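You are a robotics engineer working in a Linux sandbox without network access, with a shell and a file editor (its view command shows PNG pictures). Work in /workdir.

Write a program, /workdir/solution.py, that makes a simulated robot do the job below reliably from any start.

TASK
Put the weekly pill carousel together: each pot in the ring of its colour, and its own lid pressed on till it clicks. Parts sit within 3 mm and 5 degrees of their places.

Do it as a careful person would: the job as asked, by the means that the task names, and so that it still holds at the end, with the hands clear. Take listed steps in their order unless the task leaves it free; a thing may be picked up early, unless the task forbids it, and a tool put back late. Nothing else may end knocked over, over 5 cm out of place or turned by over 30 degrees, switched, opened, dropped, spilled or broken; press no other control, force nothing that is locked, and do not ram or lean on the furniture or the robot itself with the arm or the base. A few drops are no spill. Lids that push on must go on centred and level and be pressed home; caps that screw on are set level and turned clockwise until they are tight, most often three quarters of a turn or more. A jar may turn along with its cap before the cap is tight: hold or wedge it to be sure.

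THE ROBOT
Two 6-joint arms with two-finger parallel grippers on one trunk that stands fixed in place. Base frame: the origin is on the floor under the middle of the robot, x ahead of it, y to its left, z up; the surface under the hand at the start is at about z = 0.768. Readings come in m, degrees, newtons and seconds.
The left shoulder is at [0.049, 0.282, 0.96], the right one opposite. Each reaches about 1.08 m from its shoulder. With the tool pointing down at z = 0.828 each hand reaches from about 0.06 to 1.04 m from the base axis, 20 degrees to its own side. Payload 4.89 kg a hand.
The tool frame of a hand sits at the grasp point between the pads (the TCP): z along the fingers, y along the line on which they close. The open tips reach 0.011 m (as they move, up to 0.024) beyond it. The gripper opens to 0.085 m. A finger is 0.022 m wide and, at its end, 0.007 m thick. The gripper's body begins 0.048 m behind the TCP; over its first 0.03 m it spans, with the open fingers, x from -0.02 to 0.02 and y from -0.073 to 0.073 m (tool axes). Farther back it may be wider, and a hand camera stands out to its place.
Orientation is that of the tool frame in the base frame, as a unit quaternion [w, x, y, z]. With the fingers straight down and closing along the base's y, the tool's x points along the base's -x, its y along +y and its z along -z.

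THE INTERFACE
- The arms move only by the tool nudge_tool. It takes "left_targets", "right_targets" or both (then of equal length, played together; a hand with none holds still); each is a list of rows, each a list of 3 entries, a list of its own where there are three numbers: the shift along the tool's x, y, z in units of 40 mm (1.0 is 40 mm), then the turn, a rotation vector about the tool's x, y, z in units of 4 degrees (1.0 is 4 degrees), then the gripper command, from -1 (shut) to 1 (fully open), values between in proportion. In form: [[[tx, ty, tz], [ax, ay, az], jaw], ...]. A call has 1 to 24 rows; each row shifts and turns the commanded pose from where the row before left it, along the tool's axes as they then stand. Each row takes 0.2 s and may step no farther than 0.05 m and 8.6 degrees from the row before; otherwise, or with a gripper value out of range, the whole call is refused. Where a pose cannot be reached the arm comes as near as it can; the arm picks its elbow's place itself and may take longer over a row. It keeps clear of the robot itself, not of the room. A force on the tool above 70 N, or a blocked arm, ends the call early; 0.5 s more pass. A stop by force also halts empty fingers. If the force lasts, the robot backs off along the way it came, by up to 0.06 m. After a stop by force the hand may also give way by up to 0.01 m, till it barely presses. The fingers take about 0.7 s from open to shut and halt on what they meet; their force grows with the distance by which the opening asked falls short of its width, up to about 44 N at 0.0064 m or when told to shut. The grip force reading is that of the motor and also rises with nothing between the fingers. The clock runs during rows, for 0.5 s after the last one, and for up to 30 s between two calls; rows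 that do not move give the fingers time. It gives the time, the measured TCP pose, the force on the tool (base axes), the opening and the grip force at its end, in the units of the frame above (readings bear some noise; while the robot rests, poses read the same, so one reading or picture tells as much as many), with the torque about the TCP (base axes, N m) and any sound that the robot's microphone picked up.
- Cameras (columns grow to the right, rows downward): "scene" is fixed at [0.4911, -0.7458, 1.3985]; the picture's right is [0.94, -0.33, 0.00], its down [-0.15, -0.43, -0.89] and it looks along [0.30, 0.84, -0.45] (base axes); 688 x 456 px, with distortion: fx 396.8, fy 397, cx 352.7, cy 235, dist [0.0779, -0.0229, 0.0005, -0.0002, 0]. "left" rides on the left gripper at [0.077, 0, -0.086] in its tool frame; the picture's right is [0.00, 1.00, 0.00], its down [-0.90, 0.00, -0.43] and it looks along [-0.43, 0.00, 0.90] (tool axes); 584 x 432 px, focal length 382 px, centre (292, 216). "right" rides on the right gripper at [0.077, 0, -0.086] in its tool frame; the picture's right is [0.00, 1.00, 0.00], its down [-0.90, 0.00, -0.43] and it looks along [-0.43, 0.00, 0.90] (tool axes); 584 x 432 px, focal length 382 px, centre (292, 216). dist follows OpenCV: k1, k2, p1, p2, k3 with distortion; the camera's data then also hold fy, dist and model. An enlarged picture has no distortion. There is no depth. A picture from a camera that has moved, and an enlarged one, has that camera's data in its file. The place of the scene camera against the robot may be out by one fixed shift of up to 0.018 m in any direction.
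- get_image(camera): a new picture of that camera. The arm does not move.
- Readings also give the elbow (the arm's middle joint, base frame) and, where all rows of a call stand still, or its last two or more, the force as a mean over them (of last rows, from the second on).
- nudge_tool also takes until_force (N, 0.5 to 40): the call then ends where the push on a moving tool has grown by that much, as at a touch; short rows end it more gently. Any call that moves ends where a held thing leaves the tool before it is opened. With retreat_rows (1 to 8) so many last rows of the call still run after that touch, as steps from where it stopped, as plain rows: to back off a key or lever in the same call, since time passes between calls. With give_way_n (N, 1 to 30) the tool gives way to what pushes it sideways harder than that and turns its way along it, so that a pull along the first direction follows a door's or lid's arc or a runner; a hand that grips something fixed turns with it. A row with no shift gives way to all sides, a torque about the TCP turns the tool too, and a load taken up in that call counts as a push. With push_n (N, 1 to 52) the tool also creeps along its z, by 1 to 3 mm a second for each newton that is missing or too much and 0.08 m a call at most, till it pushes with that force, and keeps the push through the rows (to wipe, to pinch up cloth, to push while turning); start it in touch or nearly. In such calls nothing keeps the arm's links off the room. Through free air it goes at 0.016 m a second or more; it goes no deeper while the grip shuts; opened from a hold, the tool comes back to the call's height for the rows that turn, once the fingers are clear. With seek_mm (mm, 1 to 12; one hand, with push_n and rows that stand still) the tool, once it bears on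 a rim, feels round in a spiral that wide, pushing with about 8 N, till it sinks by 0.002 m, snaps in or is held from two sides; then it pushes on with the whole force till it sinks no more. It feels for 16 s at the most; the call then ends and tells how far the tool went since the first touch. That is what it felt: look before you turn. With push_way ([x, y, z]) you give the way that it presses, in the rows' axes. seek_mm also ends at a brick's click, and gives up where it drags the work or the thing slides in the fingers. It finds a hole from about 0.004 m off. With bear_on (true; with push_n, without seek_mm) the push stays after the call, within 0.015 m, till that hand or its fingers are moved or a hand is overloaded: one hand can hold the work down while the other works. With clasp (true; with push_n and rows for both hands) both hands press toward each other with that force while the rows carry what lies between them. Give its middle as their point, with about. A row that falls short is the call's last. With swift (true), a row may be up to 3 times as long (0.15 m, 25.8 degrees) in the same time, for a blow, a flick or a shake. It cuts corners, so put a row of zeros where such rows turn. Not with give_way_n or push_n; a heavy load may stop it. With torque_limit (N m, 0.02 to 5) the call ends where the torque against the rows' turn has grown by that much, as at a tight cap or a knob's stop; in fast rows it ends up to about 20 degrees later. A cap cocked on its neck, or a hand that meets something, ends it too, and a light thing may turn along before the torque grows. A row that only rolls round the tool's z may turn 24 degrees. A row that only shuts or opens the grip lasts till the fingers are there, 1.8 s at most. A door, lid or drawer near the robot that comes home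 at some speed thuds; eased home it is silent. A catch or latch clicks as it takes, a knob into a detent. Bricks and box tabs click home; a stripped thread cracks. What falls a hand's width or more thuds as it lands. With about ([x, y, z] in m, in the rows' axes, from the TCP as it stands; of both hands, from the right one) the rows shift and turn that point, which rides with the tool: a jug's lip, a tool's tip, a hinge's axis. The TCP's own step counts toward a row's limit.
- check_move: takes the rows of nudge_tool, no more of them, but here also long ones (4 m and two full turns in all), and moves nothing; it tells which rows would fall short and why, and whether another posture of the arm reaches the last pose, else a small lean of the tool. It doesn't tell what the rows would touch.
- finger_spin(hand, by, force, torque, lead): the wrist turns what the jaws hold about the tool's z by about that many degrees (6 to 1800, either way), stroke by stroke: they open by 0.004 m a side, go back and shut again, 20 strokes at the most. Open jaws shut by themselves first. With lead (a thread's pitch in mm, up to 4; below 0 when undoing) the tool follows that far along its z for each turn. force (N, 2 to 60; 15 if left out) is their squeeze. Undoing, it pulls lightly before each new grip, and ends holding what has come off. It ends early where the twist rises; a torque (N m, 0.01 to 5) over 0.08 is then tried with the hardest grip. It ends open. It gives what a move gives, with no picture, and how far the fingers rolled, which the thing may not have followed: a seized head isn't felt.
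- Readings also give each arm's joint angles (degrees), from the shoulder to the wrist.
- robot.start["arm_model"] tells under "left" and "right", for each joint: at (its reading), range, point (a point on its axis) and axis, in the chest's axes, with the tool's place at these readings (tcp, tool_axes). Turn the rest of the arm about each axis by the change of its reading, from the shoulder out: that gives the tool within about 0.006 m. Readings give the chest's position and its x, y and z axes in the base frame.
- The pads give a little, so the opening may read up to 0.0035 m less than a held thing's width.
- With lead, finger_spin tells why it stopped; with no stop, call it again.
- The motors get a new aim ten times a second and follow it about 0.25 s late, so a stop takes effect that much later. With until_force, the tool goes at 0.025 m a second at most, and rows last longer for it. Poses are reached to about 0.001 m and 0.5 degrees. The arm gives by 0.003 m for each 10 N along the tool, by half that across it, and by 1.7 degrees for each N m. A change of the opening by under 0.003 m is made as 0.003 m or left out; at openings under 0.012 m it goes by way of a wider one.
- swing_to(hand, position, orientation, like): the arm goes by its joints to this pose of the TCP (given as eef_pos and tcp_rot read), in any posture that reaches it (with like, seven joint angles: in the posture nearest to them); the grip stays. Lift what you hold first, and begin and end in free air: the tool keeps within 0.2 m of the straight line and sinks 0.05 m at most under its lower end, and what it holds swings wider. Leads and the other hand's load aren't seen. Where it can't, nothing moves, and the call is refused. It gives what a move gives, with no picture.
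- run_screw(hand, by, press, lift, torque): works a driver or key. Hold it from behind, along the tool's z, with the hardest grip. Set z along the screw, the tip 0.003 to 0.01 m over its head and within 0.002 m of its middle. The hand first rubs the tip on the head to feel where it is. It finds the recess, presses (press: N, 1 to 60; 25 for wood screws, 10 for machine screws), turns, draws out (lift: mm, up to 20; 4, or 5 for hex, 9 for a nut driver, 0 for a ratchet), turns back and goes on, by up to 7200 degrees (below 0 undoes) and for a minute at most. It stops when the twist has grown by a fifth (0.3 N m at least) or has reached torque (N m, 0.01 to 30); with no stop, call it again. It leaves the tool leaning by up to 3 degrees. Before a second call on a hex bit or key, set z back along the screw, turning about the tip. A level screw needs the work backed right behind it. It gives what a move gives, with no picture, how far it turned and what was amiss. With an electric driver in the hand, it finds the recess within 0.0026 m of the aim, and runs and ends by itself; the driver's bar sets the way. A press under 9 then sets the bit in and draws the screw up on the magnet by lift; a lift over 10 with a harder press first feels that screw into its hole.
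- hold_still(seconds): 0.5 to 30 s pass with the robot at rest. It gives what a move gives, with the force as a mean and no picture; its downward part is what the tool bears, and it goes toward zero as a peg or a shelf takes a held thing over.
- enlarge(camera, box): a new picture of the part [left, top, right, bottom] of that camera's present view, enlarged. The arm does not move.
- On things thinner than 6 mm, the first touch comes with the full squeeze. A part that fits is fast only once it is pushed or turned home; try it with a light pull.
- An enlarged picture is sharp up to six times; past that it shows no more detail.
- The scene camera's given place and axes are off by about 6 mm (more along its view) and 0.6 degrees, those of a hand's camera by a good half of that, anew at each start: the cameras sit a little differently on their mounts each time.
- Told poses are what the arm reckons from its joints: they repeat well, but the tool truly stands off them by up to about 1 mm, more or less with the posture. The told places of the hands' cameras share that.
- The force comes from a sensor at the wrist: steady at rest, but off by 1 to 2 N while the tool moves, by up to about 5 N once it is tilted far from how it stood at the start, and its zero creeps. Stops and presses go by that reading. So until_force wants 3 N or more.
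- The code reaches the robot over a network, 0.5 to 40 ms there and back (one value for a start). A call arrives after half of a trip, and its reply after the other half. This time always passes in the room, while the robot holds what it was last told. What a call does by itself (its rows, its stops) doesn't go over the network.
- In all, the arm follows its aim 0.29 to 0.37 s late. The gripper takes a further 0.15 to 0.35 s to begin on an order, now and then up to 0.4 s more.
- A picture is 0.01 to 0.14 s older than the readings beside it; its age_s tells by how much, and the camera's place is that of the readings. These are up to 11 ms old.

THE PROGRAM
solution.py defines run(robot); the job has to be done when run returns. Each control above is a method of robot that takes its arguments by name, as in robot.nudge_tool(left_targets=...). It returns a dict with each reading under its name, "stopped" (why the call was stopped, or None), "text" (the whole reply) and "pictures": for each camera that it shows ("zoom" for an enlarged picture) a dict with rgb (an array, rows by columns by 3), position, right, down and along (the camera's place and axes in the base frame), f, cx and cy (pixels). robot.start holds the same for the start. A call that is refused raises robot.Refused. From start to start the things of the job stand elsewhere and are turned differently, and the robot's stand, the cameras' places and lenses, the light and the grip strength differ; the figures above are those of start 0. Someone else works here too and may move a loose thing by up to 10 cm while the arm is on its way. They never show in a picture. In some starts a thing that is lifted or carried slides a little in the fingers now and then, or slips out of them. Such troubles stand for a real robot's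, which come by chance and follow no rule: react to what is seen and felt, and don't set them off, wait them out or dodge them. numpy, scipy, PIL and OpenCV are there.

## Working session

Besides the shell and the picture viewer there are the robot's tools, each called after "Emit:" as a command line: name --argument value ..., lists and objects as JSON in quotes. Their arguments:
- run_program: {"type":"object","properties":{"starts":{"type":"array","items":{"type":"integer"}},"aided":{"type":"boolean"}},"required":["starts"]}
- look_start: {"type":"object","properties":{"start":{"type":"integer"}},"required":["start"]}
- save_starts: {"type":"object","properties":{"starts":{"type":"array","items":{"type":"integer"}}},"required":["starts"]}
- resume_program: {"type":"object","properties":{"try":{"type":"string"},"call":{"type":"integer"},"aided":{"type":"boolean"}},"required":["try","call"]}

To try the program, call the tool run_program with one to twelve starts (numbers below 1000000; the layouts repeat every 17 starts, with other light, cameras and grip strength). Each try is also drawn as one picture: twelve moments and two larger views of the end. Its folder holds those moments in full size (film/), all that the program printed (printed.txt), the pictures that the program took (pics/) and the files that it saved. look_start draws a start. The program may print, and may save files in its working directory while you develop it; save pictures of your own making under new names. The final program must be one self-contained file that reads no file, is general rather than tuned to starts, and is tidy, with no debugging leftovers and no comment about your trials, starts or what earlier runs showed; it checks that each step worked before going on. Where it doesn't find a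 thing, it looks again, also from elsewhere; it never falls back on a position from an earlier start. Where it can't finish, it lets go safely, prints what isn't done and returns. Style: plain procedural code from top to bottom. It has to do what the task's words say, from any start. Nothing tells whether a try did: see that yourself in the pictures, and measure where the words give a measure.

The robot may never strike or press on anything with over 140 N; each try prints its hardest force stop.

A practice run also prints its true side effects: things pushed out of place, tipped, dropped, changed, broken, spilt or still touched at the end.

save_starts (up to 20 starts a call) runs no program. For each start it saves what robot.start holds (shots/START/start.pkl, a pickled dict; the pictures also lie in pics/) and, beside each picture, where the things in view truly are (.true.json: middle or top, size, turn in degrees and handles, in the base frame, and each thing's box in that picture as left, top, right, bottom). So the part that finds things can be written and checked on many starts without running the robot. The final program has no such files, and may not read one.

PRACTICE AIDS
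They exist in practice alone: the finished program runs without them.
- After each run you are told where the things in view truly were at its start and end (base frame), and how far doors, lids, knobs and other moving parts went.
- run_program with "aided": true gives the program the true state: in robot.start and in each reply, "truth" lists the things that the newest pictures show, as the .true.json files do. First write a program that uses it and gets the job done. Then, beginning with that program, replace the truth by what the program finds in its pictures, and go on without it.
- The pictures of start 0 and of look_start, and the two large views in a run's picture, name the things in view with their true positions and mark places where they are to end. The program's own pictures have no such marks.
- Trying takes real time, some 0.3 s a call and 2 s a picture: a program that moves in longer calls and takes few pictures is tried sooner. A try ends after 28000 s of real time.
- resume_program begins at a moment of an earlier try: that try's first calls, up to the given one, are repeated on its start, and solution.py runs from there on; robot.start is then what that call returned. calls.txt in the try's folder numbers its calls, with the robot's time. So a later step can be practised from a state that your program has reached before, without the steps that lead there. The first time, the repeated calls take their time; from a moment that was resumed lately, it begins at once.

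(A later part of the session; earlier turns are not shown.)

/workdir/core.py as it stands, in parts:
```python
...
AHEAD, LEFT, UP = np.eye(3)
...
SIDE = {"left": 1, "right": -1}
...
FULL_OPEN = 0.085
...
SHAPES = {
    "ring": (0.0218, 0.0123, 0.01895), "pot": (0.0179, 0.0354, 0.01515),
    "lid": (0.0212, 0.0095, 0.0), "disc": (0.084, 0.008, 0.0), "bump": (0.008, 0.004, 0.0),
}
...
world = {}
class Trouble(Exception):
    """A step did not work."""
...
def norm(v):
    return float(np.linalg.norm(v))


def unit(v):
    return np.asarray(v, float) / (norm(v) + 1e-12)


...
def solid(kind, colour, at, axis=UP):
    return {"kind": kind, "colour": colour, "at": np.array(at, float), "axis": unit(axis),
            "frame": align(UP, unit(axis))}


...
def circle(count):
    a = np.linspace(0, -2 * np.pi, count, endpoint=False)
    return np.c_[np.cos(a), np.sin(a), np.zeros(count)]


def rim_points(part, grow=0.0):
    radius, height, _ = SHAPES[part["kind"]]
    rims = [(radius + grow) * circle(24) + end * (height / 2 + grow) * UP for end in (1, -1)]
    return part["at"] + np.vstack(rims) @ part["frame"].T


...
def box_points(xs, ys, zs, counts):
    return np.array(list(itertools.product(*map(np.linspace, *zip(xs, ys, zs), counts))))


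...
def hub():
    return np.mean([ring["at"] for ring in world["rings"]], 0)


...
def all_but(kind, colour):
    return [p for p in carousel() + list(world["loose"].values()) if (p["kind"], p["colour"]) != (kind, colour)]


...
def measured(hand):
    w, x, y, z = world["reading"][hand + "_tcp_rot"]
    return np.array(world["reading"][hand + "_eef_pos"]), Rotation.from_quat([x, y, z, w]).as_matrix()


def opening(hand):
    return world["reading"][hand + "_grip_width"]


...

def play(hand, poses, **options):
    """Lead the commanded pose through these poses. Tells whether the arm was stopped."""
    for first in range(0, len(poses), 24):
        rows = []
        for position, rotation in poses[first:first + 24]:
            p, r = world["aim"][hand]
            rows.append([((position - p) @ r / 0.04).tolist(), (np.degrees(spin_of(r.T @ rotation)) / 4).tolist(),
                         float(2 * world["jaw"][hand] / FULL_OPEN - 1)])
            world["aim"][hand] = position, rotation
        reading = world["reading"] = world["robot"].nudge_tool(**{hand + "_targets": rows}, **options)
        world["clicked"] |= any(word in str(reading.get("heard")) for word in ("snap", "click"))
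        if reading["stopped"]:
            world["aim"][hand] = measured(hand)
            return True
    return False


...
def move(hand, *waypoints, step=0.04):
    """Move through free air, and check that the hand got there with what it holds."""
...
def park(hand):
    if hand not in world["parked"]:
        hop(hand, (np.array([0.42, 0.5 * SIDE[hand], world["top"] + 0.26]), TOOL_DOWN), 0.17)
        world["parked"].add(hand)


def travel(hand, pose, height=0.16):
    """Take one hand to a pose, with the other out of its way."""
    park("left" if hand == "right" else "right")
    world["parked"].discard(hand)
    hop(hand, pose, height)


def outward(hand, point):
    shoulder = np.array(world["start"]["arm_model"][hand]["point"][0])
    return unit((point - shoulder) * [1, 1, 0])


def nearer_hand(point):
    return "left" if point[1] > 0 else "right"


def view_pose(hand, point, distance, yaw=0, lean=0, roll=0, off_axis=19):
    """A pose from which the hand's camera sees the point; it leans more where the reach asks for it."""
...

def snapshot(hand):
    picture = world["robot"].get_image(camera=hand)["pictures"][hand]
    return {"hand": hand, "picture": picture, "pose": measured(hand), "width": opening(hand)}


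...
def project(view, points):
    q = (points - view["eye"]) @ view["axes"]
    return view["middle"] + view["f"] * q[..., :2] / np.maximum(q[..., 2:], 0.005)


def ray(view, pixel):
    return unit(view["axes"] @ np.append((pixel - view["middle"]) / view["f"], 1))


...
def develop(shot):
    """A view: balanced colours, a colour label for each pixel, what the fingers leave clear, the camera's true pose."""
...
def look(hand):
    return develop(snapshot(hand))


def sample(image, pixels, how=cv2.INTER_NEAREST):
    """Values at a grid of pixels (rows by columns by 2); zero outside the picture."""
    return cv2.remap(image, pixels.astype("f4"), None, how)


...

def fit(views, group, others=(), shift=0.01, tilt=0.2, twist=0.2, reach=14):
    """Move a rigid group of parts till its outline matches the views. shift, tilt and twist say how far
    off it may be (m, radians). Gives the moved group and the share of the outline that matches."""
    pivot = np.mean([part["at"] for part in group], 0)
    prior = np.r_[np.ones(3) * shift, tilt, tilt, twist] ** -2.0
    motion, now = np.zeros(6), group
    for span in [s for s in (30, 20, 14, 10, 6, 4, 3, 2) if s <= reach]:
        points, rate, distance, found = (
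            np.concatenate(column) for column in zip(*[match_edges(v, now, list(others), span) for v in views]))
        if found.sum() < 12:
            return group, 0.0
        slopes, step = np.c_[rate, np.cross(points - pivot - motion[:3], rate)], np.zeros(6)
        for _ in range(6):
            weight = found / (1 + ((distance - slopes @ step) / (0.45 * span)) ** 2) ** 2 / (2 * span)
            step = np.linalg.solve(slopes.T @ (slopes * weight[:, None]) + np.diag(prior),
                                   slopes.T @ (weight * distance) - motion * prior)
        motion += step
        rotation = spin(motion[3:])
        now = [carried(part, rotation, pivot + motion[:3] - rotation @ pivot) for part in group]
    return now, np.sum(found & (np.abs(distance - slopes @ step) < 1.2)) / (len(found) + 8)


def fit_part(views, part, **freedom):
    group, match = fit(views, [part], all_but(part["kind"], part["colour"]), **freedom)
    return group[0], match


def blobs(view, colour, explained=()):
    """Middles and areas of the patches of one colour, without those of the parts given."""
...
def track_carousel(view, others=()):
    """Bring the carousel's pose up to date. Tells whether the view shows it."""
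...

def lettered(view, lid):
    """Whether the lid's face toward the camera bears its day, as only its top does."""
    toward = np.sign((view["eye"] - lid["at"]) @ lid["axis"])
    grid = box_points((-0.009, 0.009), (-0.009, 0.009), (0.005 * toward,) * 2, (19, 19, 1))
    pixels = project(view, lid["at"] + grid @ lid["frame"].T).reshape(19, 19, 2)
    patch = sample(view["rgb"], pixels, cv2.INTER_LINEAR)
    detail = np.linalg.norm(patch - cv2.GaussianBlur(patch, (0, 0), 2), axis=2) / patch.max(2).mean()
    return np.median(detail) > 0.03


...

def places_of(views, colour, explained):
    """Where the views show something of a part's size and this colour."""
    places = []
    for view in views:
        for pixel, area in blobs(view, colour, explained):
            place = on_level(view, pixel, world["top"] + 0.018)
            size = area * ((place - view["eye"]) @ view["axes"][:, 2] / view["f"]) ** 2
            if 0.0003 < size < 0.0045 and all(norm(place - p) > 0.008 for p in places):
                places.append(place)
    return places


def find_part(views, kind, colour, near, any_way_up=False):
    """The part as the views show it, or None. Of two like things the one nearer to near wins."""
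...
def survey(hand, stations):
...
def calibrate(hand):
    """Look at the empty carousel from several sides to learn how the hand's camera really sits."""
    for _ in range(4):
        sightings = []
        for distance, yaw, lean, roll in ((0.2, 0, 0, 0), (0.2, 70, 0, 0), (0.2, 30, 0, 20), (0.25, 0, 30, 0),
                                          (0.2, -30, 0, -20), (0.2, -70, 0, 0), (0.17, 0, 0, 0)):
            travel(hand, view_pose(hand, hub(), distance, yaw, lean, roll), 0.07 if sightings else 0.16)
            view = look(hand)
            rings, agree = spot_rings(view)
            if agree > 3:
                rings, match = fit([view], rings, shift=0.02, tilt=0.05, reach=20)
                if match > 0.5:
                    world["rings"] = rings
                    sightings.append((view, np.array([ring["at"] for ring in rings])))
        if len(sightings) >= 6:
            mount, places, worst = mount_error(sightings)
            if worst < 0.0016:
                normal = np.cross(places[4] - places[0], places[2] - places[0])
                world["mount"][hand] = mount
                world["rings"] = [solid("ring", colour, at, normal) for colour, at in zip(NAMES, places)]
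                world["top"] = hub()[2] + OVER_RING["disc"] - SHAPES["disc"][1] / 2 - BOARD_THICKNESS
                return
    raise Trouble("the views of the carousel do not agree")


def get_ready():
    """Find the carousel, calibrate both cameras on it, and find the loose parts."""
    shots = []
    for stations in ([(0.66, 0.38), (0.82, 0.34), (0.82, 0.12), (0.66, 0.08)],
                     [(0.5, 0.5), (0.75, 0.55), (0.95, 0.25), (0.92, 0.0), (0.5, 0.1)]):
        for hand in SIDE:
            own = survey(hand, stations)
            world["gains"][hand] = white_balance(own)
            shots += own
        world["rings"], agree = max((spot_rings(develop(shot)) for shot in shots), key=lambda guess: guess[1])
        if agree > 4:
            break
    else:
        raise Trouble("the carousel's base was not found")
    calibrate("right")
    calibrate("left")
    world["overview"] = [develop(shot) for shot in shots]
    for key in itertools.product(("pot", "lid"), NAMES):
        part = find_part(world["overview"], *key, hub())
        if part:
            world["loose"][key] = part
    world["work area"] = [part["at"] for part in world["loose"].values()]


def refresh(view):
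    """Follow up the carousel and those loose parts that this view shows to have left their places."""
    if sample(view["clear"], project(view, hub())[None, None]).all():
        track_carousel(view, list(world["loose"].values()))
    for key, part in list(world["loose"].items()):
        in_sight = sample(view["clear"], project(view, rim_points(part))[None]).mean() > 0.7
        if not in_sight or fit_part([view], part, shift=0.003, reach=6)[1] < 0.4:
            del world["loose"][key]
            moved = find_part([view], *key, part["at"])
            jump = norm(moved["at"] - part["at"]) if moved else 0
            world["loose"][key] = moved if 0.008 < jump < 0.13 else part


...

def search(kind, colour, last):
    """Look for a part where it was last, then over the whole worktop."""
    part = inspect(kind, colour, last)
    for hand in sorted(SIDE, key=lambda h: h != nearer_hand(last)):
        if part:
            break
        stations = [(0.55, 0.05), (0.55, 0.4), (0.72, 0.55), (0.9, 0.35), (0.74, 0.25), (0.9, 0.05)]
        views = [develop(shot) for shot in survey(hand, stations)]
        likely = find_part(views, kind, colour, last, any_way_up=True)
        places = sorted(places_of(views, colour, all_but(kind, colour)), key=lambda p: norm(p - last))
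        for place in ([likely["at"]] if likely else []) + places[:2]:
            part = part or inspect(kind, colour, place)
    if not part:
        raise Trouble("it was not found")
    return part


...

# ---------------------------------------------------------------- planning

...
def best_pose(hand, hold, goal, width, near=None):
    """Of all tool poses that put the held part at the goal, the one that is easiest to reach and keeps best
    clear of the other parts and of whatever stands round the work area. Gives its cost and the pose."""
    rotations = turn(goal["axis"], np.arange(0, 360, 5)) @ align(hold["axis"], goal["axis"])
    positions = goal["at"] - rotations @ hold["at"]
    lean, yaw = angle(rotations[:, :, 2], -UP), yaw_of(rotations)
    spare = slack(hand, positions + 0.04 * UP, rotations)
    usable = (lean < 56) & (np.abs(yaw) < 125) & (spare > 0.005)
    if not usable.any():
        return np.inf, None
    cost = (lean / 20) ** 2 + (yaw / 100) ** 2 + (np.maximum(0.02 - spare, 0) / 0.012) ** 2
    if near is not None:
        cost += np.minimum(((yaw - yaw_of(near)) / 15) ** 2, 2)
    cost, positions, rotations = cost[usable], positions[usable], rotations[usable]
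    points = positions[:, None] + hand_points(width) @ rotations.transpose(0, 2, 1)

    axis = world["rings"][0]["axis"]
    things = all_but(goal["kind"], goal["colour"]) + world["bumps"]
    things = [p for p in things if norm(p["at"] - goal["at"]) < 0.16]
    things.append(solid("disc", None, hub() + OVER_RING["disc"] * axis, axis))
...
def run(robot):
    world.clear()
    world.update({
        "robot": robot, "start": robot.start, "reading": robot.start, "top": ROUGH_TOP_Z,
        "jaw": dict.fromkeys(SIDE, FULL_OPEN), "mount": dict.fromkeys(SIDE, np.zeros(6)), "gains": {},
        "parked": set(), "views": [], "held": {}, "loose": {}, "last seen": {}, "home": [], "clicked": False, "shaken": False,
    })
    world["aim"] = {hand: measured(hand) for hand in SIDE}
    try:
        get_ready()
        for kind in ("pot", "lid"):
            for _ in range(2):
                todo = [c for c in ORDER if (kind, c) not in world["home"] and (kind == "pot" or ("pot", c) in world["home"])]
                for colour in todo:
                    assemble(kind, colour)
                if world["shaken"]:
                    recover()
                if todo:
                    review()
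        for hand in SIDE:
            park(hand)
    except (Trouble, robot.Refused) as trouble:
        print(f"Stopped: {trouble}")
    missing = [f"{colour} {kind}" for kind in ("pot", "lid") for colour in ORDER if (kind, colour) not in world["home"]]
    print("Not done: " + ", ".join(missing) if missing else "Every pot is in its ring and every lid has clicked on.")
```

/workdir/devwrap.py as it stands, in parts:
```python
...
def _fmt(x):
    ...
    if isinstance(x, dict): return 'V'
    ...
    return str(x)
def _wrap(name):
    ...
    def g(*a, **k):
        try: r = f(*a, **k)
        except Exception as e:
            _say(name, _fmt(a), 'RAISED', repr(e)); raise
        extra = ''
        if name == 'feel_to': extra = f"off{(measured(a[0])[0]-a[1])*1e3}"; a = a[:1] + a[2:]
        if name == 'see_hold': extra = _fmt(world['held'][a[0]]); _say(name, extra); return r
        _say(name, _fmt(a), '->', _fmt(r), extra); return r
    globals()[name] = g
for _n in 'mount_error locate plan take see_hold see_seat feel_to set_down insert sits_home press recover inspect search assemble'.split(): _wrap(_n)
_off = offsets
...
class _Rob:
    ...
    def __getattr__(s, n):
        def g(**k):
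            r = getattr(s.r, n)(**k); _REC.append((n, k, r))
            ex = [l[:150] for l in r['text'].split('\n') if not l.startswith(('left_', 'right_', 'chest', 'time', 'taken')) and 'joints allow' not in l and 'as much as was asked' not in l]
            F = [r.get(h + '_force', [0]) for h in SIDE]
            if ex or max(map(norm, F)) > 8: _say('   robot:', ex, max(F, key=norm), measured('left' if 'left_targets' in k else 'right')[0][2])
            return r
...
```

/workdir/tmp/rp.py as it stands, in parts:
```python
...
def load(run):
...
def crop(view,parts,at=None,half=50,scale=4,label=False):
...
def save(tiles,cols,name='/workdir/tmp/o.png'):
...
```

View /workdir/tmp/o.png

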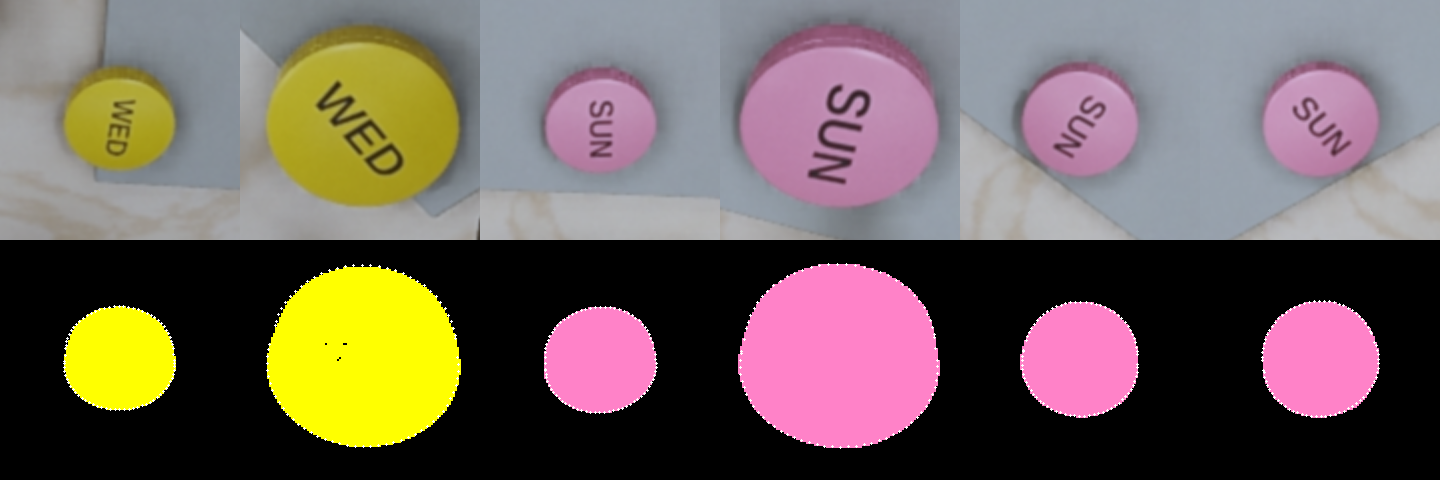

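```bash
cd /workdir && for s in 12 5; do echo == $s; grep -B4 -A7 "RAISED" runs/008_start$s/dbg.txt | grep -v "robot: \[\]\|feel_to\|plan\|recover\|assemble\|press" | cut -c1-200; done;  for s in 8 13; do echo == $s; grep -B8 -A12 "RAISED" runs/008_start$s/dbg.txt | grep -v "robot: \[\]\|recover\|assemble\|press\|search" | cut -c1-220; done
```

```text
== 12
[247] locate (lid,yellow) -> <yellow lid [ 907.7 -275.7  786.1] ax[ 7.  -1.3 56.9]> 
[253] take (right,<yellow lid [ 0.   0.  19.4] ax[ -5.    0.  -57.1]>,<yellow lid [ 907.7 -275.7  786.1] ax[ 7.  -1.3 56.9]>) RAISED Trouble('it is not in the fingers')
[261] inspect (lid,yellow,[ 910.9 -276.9  787.7]) -> <yellow lid [ 914.1 -260.9  777.6] ax[ 5.7 -4.1 56.9]> 
[261] search (lid,yellow,[ 910.9 -276.9  787.7]) -> <yellow lid [ 914.1 -260.9  777.6] ax[ 5.7 -4.1 56.9]> 
[261] locate (lid,yellow) -> <yellow lid [ 914.1 -260.9  777.6] ax[ 5.7 -4.1 56.9]> 
== 5
[161] sits_home ((V),pot,pink) -> True 
[163] locate (pot,purple) -> <purple pot [733.7  42.1 786.9] ax[-0.2  0.2 57.3]> 
[165] take (left,<purple pot [ 0.   0.  26.1] ax[  0.    0.  -57.3]>,<purple pot [733.7  42.1 786.9] ax[-0.2  0.2 57.3]>) RAISED Trouble('it is no longer where it was')
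[168] locate (pot,purple) -> <purple pot [671.1 121.2 788.8] ax[-0.1 -0.2 57.3]> 
[175] take (left,<purple pot [ 0.   0.  26.1] ax[  0.    0.  -57.3]>,<purple pot [671.1 121.2 788.8] ax[-0.1 -0.2 57.3]>) -> None 
[177] see_hold <purple pot [-0.2 -0.1 26.5] ax[  0.    0.2 -57.3]>
--
[283] locate (lid,green) -> <green lid [ 843.5 -301.9  786.7] ax[ 6.7 -1.3 56.9]> 
[285] take (right,<green lid [ 3.8  0.  20.3] ax[-14.8   0.  -55.3]>,<green lid [ 843.5 -301.9  786.7] ax[ 6.7 -1.3 56.9]>) RAISED Trouble('it is no longer where it was')
[288] locate (lid,green) -> <green lid [ 844.3 -301.8  786. ] ax[ 7.7 -1.  56.8]> 
[294] take (right,<green lid [ 5.4  0.  20.3] ax[-19.6   0.  -53.8]>,<green lid [ 844.3 -301.8  786. ] ax[ 7.7 -1.  56.8]>) RAISED Trouble('it is not in the fingers')
[302] inspect (lid,green,[ 845.  -301.8  786.1]) -> <green lid [ 848.5 -318.5  777.5] ax[ 5.3  0.1 57.1]> 
[302] search (lid,green,[ 845.  -301.8  786.1]) -> <green lid [ 848.5 -318.5  777.5] ax[ 5.3  0.1 57.1]> 
[302] locate (lid,green) -> <green lid [ 848.5 -318.5  777.5] ax[ 5.3  0.1 57.1]> 
== 8
[168]   offsets pink pot [1.5 0.1 0.6]
[169] feel_to (left,yaw-30lean35,0.001) -> True off[-1.  -0.   4.1]
[171] insert (left,pot,pink) -> None 
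[173]   offsets pink pot [ 0.5 -0.8  0.4]
[173] sits_home ((V),pot,pink) -> True 
[175] locate (pot,purple) -> <purple pot [859.7  94.5 783. ] ax[-0.1  0.3 57.3]> 
[175] plan (<purple pot [859.7  94.5 783. ] ax[-0.1  0.3 57.3]>) -> (left,<purple pot [ 0.8  0.  26.1] ax[ -5.    0.  -57.1]>,<purple pot [855.3  -4.2 795.5] ax[ 0.1 -0.  57.3]>,True) 
[177] take (left,<purple pot [ 0.8  0.  26.1] ax[ -5.    0.  -57.1]>,<purple pot [859.7  94.5 783. ] ax[-0.1  0.3 57.3]>) RAISED Trouble('it is no longer where it was')
[180] locate (pot,purple) -> <purple pot [940.2  89.8 782.8] ax[ 0.1  0.2 57.3]> 
[180] plan (<purple pot [940.2  89.8 782.8] ax[ 0.1  0.2 57.3]>) -> (left,<purple pot [ 1.6  0.  26. ] ax[-10.    0.  -56.4]>,<purple pot [855.2  -4.3 795.6] ax[ 0.1 -0.  57.3]>,True) 
[184] feel_to (left,yaw-1lean10,0.004) -> False off[0.4 0.3 0.4]
[185] feel_to (left,yaw-1lean10,0.002) -> False off[ 0.2  0.2 -0.3]
[187] take (left,<purple pot [ 1.6  0.  26. ] ax[-10.    0.  -56.4]>,<purple pot [940.2  89.8 782.8] ax[ 0.1  0.2 57.3]>) -> None 
[189] see_hold <purple pot [ 1.5  0.2 25.3] ax[-10.1   0.  -56.4]>
[189] see_seat (left,pot,purple) -> <purple pot [854.6  -4.1 795.8] ax[-0.1 -0.1 57.3]> 
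[191] feel_to (left,yaw1lean10,0.004) -> False off[0.2 0.1 0.1]
[192] see_hold <purple pot [ 2.5 -0.1 24.5] ax[-10.9   0.2 -56.3]>
[192] see_seat (left,pot,purple) -> <purple pot [854.3  -4.4 795.3] ax[-0.1 -0.  57.3]> 
[192]   offsets purple pot [1.1 0.7 0.8]
--
[202] sits_home ((V,V),pot,pink) -> True 
[202]   offsets purple pot [0.7 0.5 2.8]
[202] sits_home ((V,V),pot,purple) -> True 
[204] locate (lid,red) -> <red lid [ 926.1 -283.5  772.9] ax[ 3.1  0.9 57.2]> 
[204] plan (<red lid [ 926.1 -283.5  772.9] ax[ 3.1  0.9 57.2]>) -> (right,<red lid [ 3.8  0.  20.3] ax[-14.8   0.  -55.3]>,<red lid [916.7 -66.7 812.4] ax[-0.3 -0.  57.3]>,True) 
[208] feel_to (right,yaw-21lean14,0.004) -> False off[-0.2 -0.4  0.4]
[209] feel_to (right,yaw-21lean14,0.002) -> False off[-0.3 -0.3 -0.1]
[211]    robot: ['stopped in row 3 (right hand): the held thing left the tool; the commanded pose is now the measured one'] [-0.1, 0.2, 0.0] 0.7942
[211] take (right,<red lid [ 3.8  0.  20.3] ax[-14.8   0.  -55.3]>,<red lid [ 926.1 -283.5  772.9] ax[ 3.1  0.9 57.2]>) RAISED Trouble('stopped in row 3 (right hand): the held thing left the tool; the commanded pose is n
[219] inspect (lid,red,[ 925.3 -284.2  782.8]) -> <red lid [ 923.  -283.3  774.7] ax[ 6.   3.4 56.9]> 
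[219] locate (lid,red) -> <red lid [ 923.  -283.3  774.7] ax[ 6.   3.4 56.9]> 
[219] plan (<red lid [ 923.  -283.3  774.7] ax[ 6.   3.4 56.9]>) -> (right,<red lid [ 3.8  0.  20.3] ax[-14.8   0.  -55.3]>,<red lid [916.9 -66.1 812.1] ax[-0.3 -0.  57.3]>,True) 
[223] feel_to (right,yaw-18lean13,0.004) -> False off[-0.2 -0.6  0. ]
[224] feel_to (right,yaw-18lean13,0.002) -> False off[-0.5  0.   0.6]
[226] take (right,<red lid [ 3.8  0.  20.3] ax[-14.8   0.  -55.3]>,<red lid [ 923.  -283.3  774.7] ax[ 6.   3.4 56.9]>) -> None 
[228] see_hold <red lid [ 3.3  0.6 21. ] ax[-13.5  -0.7 -55.7]>
[228] see_seat (right,lid,red) -> <red lid [916.3 -66.2 812.6] ax[-0.3 -0.  57.3]> 
[230] feel_to (right,yaw67lean14,0.004) -> False off[-0.4 -0.1 -0.5]
[231] see_hold <red lid [ 3.3  0.3 20.9] ax[-12.5  -0.7 -55.9]>
== 13
[334] locate (lid,pink) -> <pink lid [ 591.8 -200.   784. ] ax[ 3.5 -3.7 57.1]> 
[334] plan (<pink lid [ 591.8 -200.   784. ] ax[ 3.5 -3.7 57.1]>) -> (right,<pink lid [ 0.   0.  18.5] ax[  0.    0.  -57.3]>,<pink lid [755.4  69.1 821.9] ax[-0.3  0.2 57.3]>,True) 
[338] feel_to (right,yaw2lean3,0.004) -> False off[ 0.2 -0.6 -0.1]
[339] feel_to (right,yaw2lean3,0.002) -> False off[ 0.8  0.  -0.1]
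[341] take (right,<pink lid [ 0.   0.  18.5] ax[  0.    0.  -57.3]>,<pink lid [ 591.8 -200.   784. ] ax[ 3.5 -3.7 57.1]>) -> None 
[342]    robot: ['stopped in row 8 (right hand): the held thing left the tool; the commanded pose is now the measured one'] [-0.8, 0.4, 1.3] 0.8181
[342] insert (right,lid,pink) RAISED Trouble('stopped in row 8 (right hand): the held thing left the tool; the commanded pose is now the measured one')
[350] inspect (lid,pink,[ 641.6 -138.   793.9]) -> None 
[366] inspect (lid,pink,[ 532.7 -129.8  778.6]) -> None 
[370] inspect (lid,pink,[ 531.1 -144.8  791.9]) -> <pink lid [ 533.7 -130.6  777.1] ax[ -6.7   0.9 -56.9]> 
[370] locate (lid,pink) -> <pink lid [ 533.7 -130.6  777.1] ax[ -6.7   0.9 -56.9]> 
[370] plan (<pink lid [ 533.7 -130.6  777.1] ax[ -6.7   0.9 -56.9]>) -> (right,<pink lid [ 7.   0.  20.4] ax[32.9 -0.  46.9]>,<pink lid [565.1 -80.  795.1] ax[ -0.  -57.3  -0. ]>,False) 
[374] feel_to (right,yaw-8lean34,0.004) -> False off[-0.1  0.1 -0.1]
[375] feel_to (right,yaw-8lean34,0.002) -> False off[ 0.7 -0.5  0.4]
[377] take (right,<pink lid [ 7.   0.  20.4] ax[32.9 -0.  46.9]>,<pink lid [ 533.7 -130.6  777.1] ax[ -6.7   0.9 -56.9]>) -> None 
[378]    robot: ['stopped in row 12 (right hand): the held thing left the tool; the commanded pose is now the measured one'] [-0.4, -0.6, -0.5] 0.8199
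[378] set_down (right,<pink lid [565.1 -80.  795.1] ax[ -0.  -57.3  -0. ]>) RAISED Trouble('stopped in row 12 (right hand): the held thing left the tool; the commanded pose is now the measured one')
[386] inspect (lid,pink,[554.6 -92.1 793.9]) -> None 
[402] inspect (lid,pink,[ 551.6 -110.3  777.2]) -> <pink lid [ 552.7 -110.   776.4] ax[ -5.1  -0.8 -57.1]> 
[402] locate (lid,pink) -> <pink lid [ 552.7 -110.   776.4] ax[ -5.1  -0.8 -57.1]> 
[402] plan (<pink lid [ 552.7 -110.   776.4] ax[ -5.1  -0.8 -57.1]>) -> (right,<pink lid [ 7.   0.  20.4] ax[32.9 -0.  46.9]>,<pink lid [565.2 -80.  795.1] ax[ -0.  -57.3  -0. ]>,False) 
[406] feel_to (right,yaw5lean34,0.004) -> False off[0.1 0.5 0.2]
[407] feel_to (right,yaw5lean34,0.002) -> False off[ 1.   0.  -0.3]
[409] take (right,<pink lid [ 7.   0.  20.4] ax[32.9 -0.  46.9]>,<pink lid [ 552.7 -110.   776.4] ax[ -5.1  -0.8 -57.1]>) -> None 
[411] see_hold <pink lid [ 6.8  0.2 19.8] ax[31.8 -0.5 47.6]>
[411] set_down (right,<pink lid [565.2 -80.  795.1] ax[ -0.  -57.3  -0. ]>) RAISED Trouble('it cannot be put there as it is held')
[415] feel_to (right,yaw87lean55,0.002) -> True off[-0.2  1.1 13.5]
[422] inspect (lid,pink,[565.1 -78.9 793.9]) -> <pink lid [564.1 -78.  796.1] ax[  0.5 -57.3  -0.7]> 
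[422] locate (lid,pink) -> <pink lid [564.1 -78.  796.1] ax[  0.5 -57.3  -0.7]> 
[422] plan (<pink lid [564.1 -78.  796.1] ax[  0.5 -57.3  -0.7]>) -> (right,<pink lid [ 7.   0.  20.9] ax[-40.5   0.  -40.5]>,<pink lid [564.4 -80.  778.7] ax[ 0.   0.  57.3]>,False) 
[426] feel_to (right,yaw-88lean44,0.004) -> False off[-0.5  0.3  0.4]
[427] feel_to (right,yaw-88lean44,0.002) -> False off[-0.9 -0.2  0.9]
[429] take (right,<pink lid [ 7.   0.  20.9] ax[-40.5   0.  -40.5]>,<pink lid [564.1 -78.  796.1] ax[  0.5 -57.3  -0.7]>) -> None 
[431] see_hold <pink lid [ 7.5  0.4 20.7] ax[-40.5   0.7 -40.5]>
[433] feel_to (right,yaw-2lean45,0.001) -> True off[-0.2 -0.1  6.6]
[435] set_down (right,<pink lid [564.4 -80.  778.7] ax[ 0.   0.  57.3]>) -> None 
--
[462]    robot: ['heard: snap'] [-1.1, -0.2, 23.3] 0.8528
[466] locate (lid,purple) -> <purple lid [ 757.  -271.8  793.5] ax[ 5.6  1.8 57. ]> 
[466] plan (<purple lid [ 757.  -271.8  793.5] ax[ 5.6  1.8 57. ]>) -> (right,<purple lid [ 0.5  0.  20.3] ax[-10.    0.  -56.4]>,<purple lid [704.3  75.5 822.5] ax[-0.2  0.1 57.3]>,True) 
[470] feel_to (right,yaw-63lean7,0.004) -> False off[ 1.2 -0.3 -0. ]
[471] feel_to (right,yaw-63lean7,0.002) -> False off[0.8 0.5 0.2]
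[472] take (right,<purple lid [ 0.5  0.  20.3] ax[-10.    0.  -56.4]>,<purple lid [ 757.  -271.8  793.5] ax[ 5.6  1.8 57. ]>) RAISED Trouble('it is not in the fingers')
[480] inspect (lid,purple,[ 762.4 -269.4  793.9]) -> <purple lid [ 768.4 -171.5  783.9] ax[ 1.3  0.7 57.3]> 
[480] locate (lid,purple) -> <purple lid [ 768.4 -171.5  783.9] ax[ 1.3  0.7 57.3]> 
[480] plan (<purple lid [ 768.4 -171.5  783.9] ax[ 1.3  0.7 57.3]>) -> (right,<purple lid [ 0.   0.  18.5] ax[  0.    0.  -57.3]>,<purple lid [706.4  75.4 822.2] ax[-0.2  0.1 57.3]>,True) 
[484] feel_to (right,yaw0lean1,0.004) -> False off[ 0.  -0.1  0.3]
[485] feel_to (right,yaw0lean1,0.002) -> False off[ 0.  -0.   0.7]
[487] take (right,<purple lid [ 0.   0.  18.5] ax[  0.    0.  -57.3]>,<purple lid [ 768.4 -171.5  783.9] ax[ 1.3  0.7 57.3]>) -> None 
[489] see_hold <purple lid [ 0.3  0.2 19.1] ax[  0.1  -0.2 -57.3]>
[489] see_seat (right,lid,purple) -> <purple lid [704.4  75.6 821.8] ax[-0.3  0.1 57.3]> 
[491] feel_to (right,yaw8lean0,0.004) -> False off[ 0.3 -0.2  0.1]
[492] see_hold <purple lid [ 0.   0.2 19.2] ax[  0.2  -0.  -57.3]>
```

```bash
cd /workdir && cat > tmp/a.py <<'E'
from rp import *
import glob
def stats(view,part):
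    R,H,_=SHAPES[part['kind']]
    toward=np.sign((view["eye"] - part["at"]) @ part["axis"])
    if part['kind']=='lid':
        grid = box_points((-0.009, 0.009), (-0.009, 0.009), (0.005 * toward,) * 2, (19, 19, 1))
        pixels = project(view, part["at"] + grid @ part["frame"].T).reshape(19, 19, 2)
        patch = sample(view["rgb"], pixels, cv2.INTER_LINEAR)
        detail = np.linalg.norm(patch - cv2.GaussianBlur(patch, (0, 0), 2), axis=2) / patch.max(2).mean()
        return np.median(detail)
    g=np.array([r*circle(36)+toward*H/2*UP for r in (0.0165,0.013)])
    l=np.log(sample(view['rgb'],project(view,part['at']+g@part['frame'].T),cv2.INTER_LINEAR).sum(2)+.02)
    return np.median(np.abs(l[0]-l[1]))
T=[]
for run in ['007_start6']+['008_start%d'%s for s in (1,5,8,12,13,16)]:
    shots,rec=load(run); out=[]
    for l in open(f'/workdir/runs/{run}/dbg.txt'):
        m=re.match(r'\[(\d+)\] locate \((\w+),(\w+)\) -> <\w+ \w+ \[(.*?)\] ax\[(.*?)\]',l)
        if m:
            i=int(m[1]); v=develop(shots[i]); p=solid(m[2],m[3],np.array(m[4].split(),float)/1e3,np.array(m[5].split(),float))
            (q,),mt=fit([v],[p],shift=.02,tilt=.6,reach=10)
            out.append(f"{m[3][:2]}{m[2][0]}{'!' if p['axis'][2]<.5 else ''} {stats(v,q):.3f}/{mt:.2f}")
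            if p['axis'][2]<.5 or (run=='008_start13' and m[2]=='pot'): T.append(crop(v,[],at=q['at'],half=50,scale=2.5))
    print(run,' '.join(out))
save(T,5)
E
cd tmp && python3 a.py
```

```text
007_start6 rep 0.912/0.95 orp 0.830/0.95 orp 0.923/0.94 yep 0.695/0.95 grp 1.043/0.94 blp 0.868/0.92 pip 0.710/0.83 pup 0.911/0.93 rel 0.155/0.91 orl 0.120/0.90 yel 0.106/0.91 grl 0.154/0.91 bll 0.198/0.91 pil 0.121/0.84 pul 0.138/0.88
008_start1 rep 1.099/0.95 orp 0.922/0.93 yep 0.797/0.93 grp 0.965/0.90 blp 0.900/0.93 pip 0.832/0.90 pup 1.022/0.95 rel 0.145/0.91 orl 0.122/0.90 yel 0.079/0.90 grl 0.139/0.90 bll 0.177/0.89 pil 0.090/0.87 pul 0.140/0.91
008_start5 rep 1.038/0.95 orp 0.839/0.95 yep 0.776/0.95 grp 0.970/0.88 blp 0.744/0.91 pip 0.770/0.85 pup 0.933/0.93 pup 0.970/0.95 rel 0.121/0.91 orl 0.107/0.90 yel 0.050/0.90 grl 0.129/0.91 grl 0.138/0.91 grl 0.133/0.90 bll 0.145/0.90 pil 0.056/0.88 pul 0.115/0.90
008_start8 rep 1.199/0.95 orp 1.016/0.95 yep 0.941/0.95 grp 1.208/0.94 blp 0.973/0.91 pip 0.752/0.94 pup 1.231/0.95 pup 1.199/0.92 rel 0.124/0.91 rel 0.125/0.90 orl 0.104/0.91 yel 0.050/0.91 grl 0.128/0.91 bll 0.155/0.91 pil 0.069/0.89 pul 0.112/0.91
008_start12 rep 0.967/0.95 orp 0.865/0.95 yep 0.713/0.95 grp 1.015/0.95 blp 0.915/0.91 pip 0.727/0.87 pup 0.913/0.94 rel 0.113/0.91 orl 0.118/0.90 yel 0.067/0.91 yel 0.082/0.90 grl 0.164/0.91 bll 0.176/0.84 pil 0.080/0.88 pul 0.139/0.90
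008_start13 rep 0.999/0.94 orp 0.853/0.93 yep 0.802/0.95 grp 1.050/0.93 blp 0.942/0.92 pip 0.680/0.88 pup 0.999/0.93 rel 0.168/0.91 orl 0.127/0.91 yel 0.120/0.91 grl 0.143/0.91 bll 0.194/0.91 pil 0.122/0.90 pil! 0.007/0.88 pil! 0.006/0.90 pil! 0.017/0.91 pil 0.133/0.90 pul 0.143/0.88 pul 0.145/0.90
008_start16 rep 0.870/0.82 orp 0.919/0.94 yep 0.948/0.95 grp 1.148/0.85 blp 0.990/0.84 pip 0.827/0.90 pup 1.015/0.95 rel 0.171/0.91 orl 0.136/0.90 yel 0.077/0.91 yel 0.076/0.91 yel 0.080/0.91 grl 0.182/0.90 bll 0.192/0.90 pil 0.101/0.90 pil 0.094/0.90 pul 0.147/0.85
```

View /workdir/tmp/o.png

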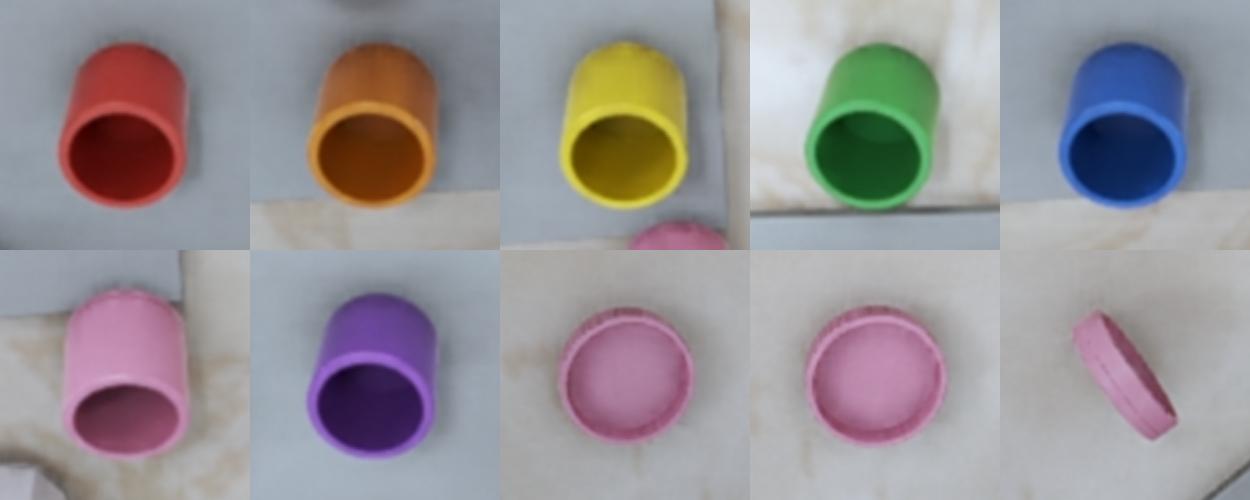

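```bash
cd /workdir && python3 - <<'E'
s=open('core.py').read()
def between(s,a,b,new):
    i=s.index(a); j=s.index(b,i); return s[:i]+new+s[j:]
s=between(s,'def lettered(view, lid):','def places_of(','''def shows_top(view, part):
    """Whether the end that the part's axis points to is its top: a pot's is open, a lid's bears its day."""
    end = part["at"] + SHAPES[part["kind"]][1] / 2 * part["axis"]
    if part["kind"] == "pot":
        grid = np.array([0.0165 * circle(36), 0.012 * circle(36)])
    else:
        grid = box_points((-0.009, 0.009), (-0.009, 0.009), (0, 0), (19, 19, 1)).reshape(19, 19, 3)
    patch = sample(view["rgb"], project(view, end + grid @ part["frame"].T), cv2.INTER_LINEAR)
    if part["kind"] == "pot":
        return np.median(patch[1].sum(1)) < 0.8 * np.median(patch[0].sum(1))
    detail = np.linalg.norm(patch - cv2.GaussianBlur(patch, (0, 0), 2.5), axis=2)
    return np.percentile(detail, 70) > 0.055 * patch.max(2).mean()


def best_fit(views, kind, colour, places, any_way_up):
    """The pose of a part near one of these places that explains the views best, and its match."""
    axes = [UP]
    if any_way_up:
        axes += [*(circle(6) + 1.2 * UP), *circle(10)] + [*(circle(6) - 1.2 * UP), -UP] * (kind == "pot")
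    best, most = (None, 0.0), 0.0
    for place, axis in itertools.product(places, axes):
        part, match = fit_part(views, solid(kind, colour, place, axis), reach=20)
        if match > 0.3:
            part, match = fit_part(views, part, reach=6)
            score = match + 0.03 * part["axis"][2]
            if score > most and -0.006 < rim_points(part)[:, 2].min() - world["top"] < 0.07:
                best, most = (part, match), score
    return best


''')
s=s.replace('def fit(views, group, others=(), shift=0.01, tilt=0.2, twist=0.2, reach=14):','def fit(views, group, others=(), shift=0.012, tilt=0.4, twist=0.4, reach=14):')
s=between(s,'def refresh(view):','def search(','''def refresh(views):
    """Follow up the carousel and those loose parts that the views show to have left their places."""
    for view in views:
        if sample(view["clear"], project(view, hub())[None, None]).all():
            track_carousel(view, list(world["loose"].values()))
    for key, part in list(world["loose"].items()):
        if fit_part(views, part, shift=0.003, tilt=0.1, reach=6)[1] < 0.4:
            del world["loose"][key]
            moved = find_part(views, *key, part["at"])
            jump = norm(moved["at"] - part["at"]) if moved else 0
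            world["loose"][key] = moved if 0.005 < jump < 0.13 else part


def inspect(kind, colour, place):
    """Look at a place from two sides. Gives the part, however it lies near there, or None."""
    hand = nearer_hand(place - hub())
    world["jaw"][hand] = FULL_OPEN
    views = world["views"] = []
    for roll in (28 * SIDE[hand], 0):
        travel(hand, view_pose(hand, place, 0.3, lean=12, roll=roll))
        views.append(look(hand))
    refresh(views)
    places = []
    for pair in itertools.product(*[blobs(view, colour, all_but(kind, colour)) for view in views]):
        rays = [ray(view, pixel) for view, (pixel, _) in zip(views, pair)]
        lengths = np.linalg.lstsq(np.c_[rays[0], -rays[1]], views[1]["eye"] - views[0]["eye"], rcond=None)[0]
        a, b = (view["eye"] + length * d for view, length, d in zip(views, lengths, rays))
        if norm(a - b) < 0.02 and -0.02 < a[2] - world["top"] < 0.1 and norm(a - place) < 0.25:
            places.append((a + b) / 2)
    places = places or places_of(views, colour, all_but(kind, colour))
    places = [place] + sorted(places, key=lambda p: norm(p - place))[:3]
    part, match = best_fit(views, kind, colour, places, any_way_up=False)
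    if match < 0.8:
        part, match = best_fit(views, kind, colour, places, any_way_up=True)
    if match < 0.5:
        return None
    if abs(part["axis"][2]) < 0.6:
        out = outward(hand, part["at"])
        face = part["axis"] * -np.sign(part["axis"] @ out)
        lean, roll = int(-25 * face @ out), -38 * face @ np.cross(UP, out)
        travel(hand, view_pose(hand, part["at"], 0.3, lean=lean, roll=roll))
        views.append(look(hand))
        part = fit_part(views, part, reach=6)[0]
    view = max(views, key=lambda v: abs(unit(v["eye"] - part["at"]) @ part["axis"]))
    part = solid(kind, colour, part["at"], part["axis"] * np.sign((view["eye"] - part["at"]) @ part["axis"]))
    return part if shows_top(view, part) else solid(kind, colour, part["at"], -part["axis"])


''')
s=between(s,'def search(kind, colour, last):','# ---------------------------------------------------------------- planning','''def places_to_look(kind, colour, last):
    """Where a part was last, then whatever looks like it on the whole worktop."""
    yield last
    for hand in sorted(SIDE, key=lambda h: h != nearer_hand(last)):
        stations = [(0.5, 0.05), (0.5, 0.4), (0.72, 0.55), (0.92, 0.35), (0.72, 0.22), (0.92, 0.05)]
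        views = [develop(shot) for shot in survey(hand, stations)]
        likely = find_part(views, kind, colour, last, any_way_up=True)
        if likely:
            yield likely["at"]
        yield from sorted(places_of(views, colour, all_but(kind, colour)), key=lambda p: norm(p - last))[:2]


def locate(kind, colour):
    """Look at a loose part and its neighbours afresh."""
    key = kind, colour
    if key in world["loose"]:
        world["last seen"][key] = world["loose"].pop(key)["at"]
    for place in places_to_look(kind, colour, world["last seen"].get(key, hub())):
        part = inspect(kind, colour, place)
        if part and norm(part["at"] - place) > 0.04:
            part = inspect(kind, colour, part["at"])
        if part:
            world["loose"][key] = part
            return part
    raise Trouble("it was not found")


''')
s=s.replace('''    view = look(hand)
    close, match = fit_part([view], part, shift=0.003, tilt=0.08, reach=14)
    if match < 0.5 or norm(close["at"] - part["at"]) > 0.007:
        raise Trouble("it is no longer where it was")
    refresh(view)
    part = world["loose"][key] = close
''','''    view = look(hand)
    part = world["loose"][key] = fit_part(world["views"] + [view], part, reach=6)[0]
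    close, match = fit_part([view], part, shift=0.001, tilt=0.03, twist=0.03, reach=6)
    if match < 0.5 or norm(close["at"] - part["at"]) > 0.002:
        raise Trouble("it is no longer where it was")
    refresh([view])
''')
s=s.replace('''def snapshot(hand):
    picture = world["robot"].get_image(camera=hand)["pictures"][hand]
    return {"hand": hand, "picture": picture,''','''def snapshot(hand):
    reply = world["robot"].get_image(camera=hand)
    listen(reply)
    return {"hand": hand, "picture": reply["pictures"][hand],''')
s=s.replace('''        world["clicked"] |= any(word in str(reading.get("heard")) for word in ("snap", "click"))
''','''        listen(reading)
''')
s=s.replace('''def play(hand, poses, **options):''','''def listen(reply):
    world["clicked"] |= any(word in str(reply.get("heard")) for word in ("snap", "click"))


def play(hand, poses, **options):''')
s=s.replace("usable = (lean < 56) &","usable = (lean < 62) &")
s=s.replace('''    cost = (lean / 20) ** 2 + (yaw / 100) ** 2 + (np.maximum(0.02 - spare, 0) / 0.012) ** 2
''','''    cost = (lean / 20) ** 2 + (np.maximum(lean - 52, 0) / 2) ** 2 + (yaw / 100) ** 2
    cost += (np.maximum(0.02 - spare, 0) / 0.012) ** 2
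''')
s=s.replace('''        for hand in SIDE:
            park(hand)
    except''','''        for hand in SIDE:
            park(hand)
        for hand in SIDE:
            move(hand, home[hand])
    except''').replace('''    world["aim"] = {hand: measured(hand) for hand in SIDE}
''','''    home = {hand: measured(hand) for hand in SIDE}
    world["aim"] = dict(home)
''')
open('core.py','w').write(s)
d=open('devwrap.py').read()
d=d.replace(' inspect search assemble',' inspect assemble').replace("measured('left' if 'left_targets' in k else 'right')[0][2])","r.get(('left' if 'left_targets' in k else 'right')+'_eef_pos'), r.get('time_s'))")
d=d.replace("        if name == 'see_hold':","        if name == 'take': extra = 'AT ' + _fmt(world['last seen'][a[2]['kind'], a[2]['colour']]) + f\" w{opening(a[0])} t{world['reading']['time_s']}\"; a = a[:1]\n        if name == 'see_hold':")
open('devwrap.py','w').write(d)
E
grep -n "lettered\|search(" core.py; python3 - <<'E'
import pickle,glob,numpy as np
for s in range(17):
    d=pickle.load(open(f'/workdir/shots/{s}/start.pkl','rb')); print(s,d['left_eef_pos'],d['left_tcp_rot'],d['right_eef_pos'],d['right_tcp_rot'])
E
cd tmp; sed -i 's/(0, 0), 2), axis=2)/(0, 0), 2.5), axis=2)/; s/return np.median(detail)/return np.percentile(detail,70)/; s/        if m:/        if m and m[2]=="lid":/' a.py; python3 a.py
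```

```text
0 [0.5019, 0.2501, 1.1192] [0.0, 0.0, 1.0, 0.0] [0.5476, -0.1173, 1.0956] [0.0, 0.001, 1.0, 0.002]
1 [0.6244, 0.3083, 1.1164] [-0.001, 0.0, 1.0, 0.0] [0.6775, -0.2156, 1.015] [-0.001, -0.001, 1.0, 0.0]
2 [0.6396, 0.2286, 1.0342] [0.003, 0.0, 1.0, 0.001] [0.6499, -0.2183, 1.0291] [0.0, 0.001, 1.0, 0.0]
3 [0.675, 0.2811, 1.0127] [0.0, 0.0, 1.0, 0.0] [0.5414, -0.1457, 1.0217] [0.0, 0.0, 1.0, 0.0]
4 [0.382, 0.6272, 1.025] [0.0, 0.0, 1.0, 0.0] [0.5103, -0.2319, 1.1191] [0.0, 0.0, 1.0, 0.0]
5 [0.5395, 0.1529, 1.0713] [0.0, 0.0, 1.0, 0.0] [0.601, -0.3004, 1.1011] [0.001, 0.0, 1.0, 0.0]
6 [0.5207, 0.2067, 1.0319] [0.0, 0.0, 1.0, 0.0] [0.6242, -0.3735, 1.0979] [0.0, 0.0, 1.0, 0.0]
7 [0.6515, 0.4484, 1.0304] [0.001, -0.001, 1.0, 0.0] [0.5398, -0.1495, 1.1042] [-0.001, -0.001, 1.0, 0.0]
8 [0.5424, 0.1415, 1.0847] [0.0, 0.0, 1.0, 0.0] [0.594, -0.3349, 1.0511] [0.001, -0.001, 1.0, 0.0]
9 [0.5208, 0.207, 1.0655] [0.0, 0.0, 1.0, 0.0] [0.567, -0.2547, 1.0765] [0.0, 0.0, 1.0, 0.0]
10 [0.5481, 0.3295, 1.0966] [0.0, 0.0, 1.0, 0.0] [0.5336, -0.1716, 1.0554] [0.0, 0.001, 1.0, 0.0]
11 [0.5315, 0.2868, 1.0296] [0.0, 0.0, 1.0, 0.0] [0.5954, -0.239, 1.0596] [0.0, 0.0, 1.0, 0.0]
12 [0.5673, 0.203, 1.0194] [0.0, 0.0, 1.0, 0.0] [0.6818, -0.2827, 1.0358] [0.0, -0.002, 1.0, 0.0]
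13 [0.5207, 0.2076, 1.127] [0.0, 0.0, 1.0, 0.0] [0.5317, -0.1778, 1.1141] [0.0, 0.001, 1.0, 0.0]
14 [0.529, 0.1847, 1.1005] [0.0, 0.0, 1.0, 0.0] [0.5224, -0.3272, 1.1143] [0.0, -0.001, 1.0, 0.0]
15 [0.5539, 0.0859, 1.0931] [0.0, 0.0, 1.0, 0.0] [0.5848, -0.44, 1.0567] [-0.001, 0.0, 1.0, 0.0]
16 [0.6473, 0.2387, 1.0777] [0.0, 0.001, 1.0, 0.0] [0.5668, -0.2591, 1.1006] [0.001, 0.0, 1.0, 0.0]
007_start6 rel 0.272/0.91 orl 0.210/0.90 yel 0.186/0.91 grl 0.292/0.91 bll 0.320/0.91 pil 0.233/0.84 pul 0.255/0.88
008_start1 rel 0.273/0.91 orl 0.201/0.90 yel 0.144/0.90 grl 0.273/0.90 bll 0.298/0.89 pil 0.186/0.87 pul 0.262/0.91
008_start5 rel 0.221/0.91 orl 0.185/0.90 yel 0.087/0.90 grl 0.240/0.91 grl 0.244/0.91 grl 0.242/0.90 bll 0.238/0.90 pil 0.108/0.88 pul 0.204/0.90
008_start8 rel 0.221/0.91 rel 0.217/0.90 orl 0.166/0.91 yel 0.087/0.91 grl 0.257/0.91 bll 0.248/0.91 pil 0.123/0.89 pul 0.208/0.91
008_start12 rel 0.226/0.91 orl 0.212/0.90 yel 0.130/0.91 yel 0.153/0.90 grl 0.309/0.91 bll 0.294/0.83 pil 0.154/0.88 pul 0.253/0.90
008_start13 rel 0.303/0.91 orl 0.228/0.90 yel 0.205/0.91 grl 0.296/0.91 bll 0.331/0.91 pil 0.237/0.90 pil! 0.014/0.89 pil! 0.013/0.89 pil! 0.032/0.91 pil 0.245/0.90 pul 0.246/0.88 pul 0.270/0.90
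008_start16 rel 0.306/0.91 orl 0.233/0.90 yel 0.132/0.91 yel 0.133/0.91 yel 0.136/0.91 grl 0.308/0.90 bll 0.317/0.90 pil 0.184/0.90 pil 0.180/0.90 pul 0.268/0.85
```

```bash
cd /workdir && sed -i 's/return np.percentile(detail, 70) > 0.055 \* patch.max(2).mean()/return np.percentile(detail, 70) > 0.033/' core.py && cat core.py devwrap.py > solution.py && python3 -c "import solution" && rm -f dbg.txt; cd tmp; sed -i 's| / patch.max(2).mean()||' a.py; python3 a.py | sed 's|/0\.[0-9]*||g'
```

```text
007_start6 rel 0.186 orl 0.167 yel 0.116 grl 0.175 bll 0.241 pil 0.162 pul 0.178
008_start1 rel 0.173 orl 0.154 yel 0.108 grl 0.190 bll 0.244 pil 0.129 pul 0.204
008_start5 rel 0.147 orl 0.125 yel 0.057 grl 0.151 grl 0.148 grl 0.151 bll 0.176 pil 0.069 pul 0.146
008_start8 rel 0.160 rel 0.146 orl 0.122 yel 0.061 grl 0.171 bll 0.181 pil 0.081 pul 0.135
008_start12 rel 0.168 orl 0.152 yel 0.085 yel 0.096 grl 0.185 bll 0.208 pil 0.108 pul 0.180
008_start13 rel 0.205 orl 0.178 yel 0.121 grl 0.170 bll 0.240 pil 0.156 pil! 0.010 pil! 0.009 pil! 0.016 pil 0.149 pul 0.161 pul 0.194
008_start16 rel 0.205 orl 0.190 yel 0.081 yel 0.088 yel 0.091 grl 0.204 bll 0.245 pil 0.123 pil 0.117 pul 0.201
```

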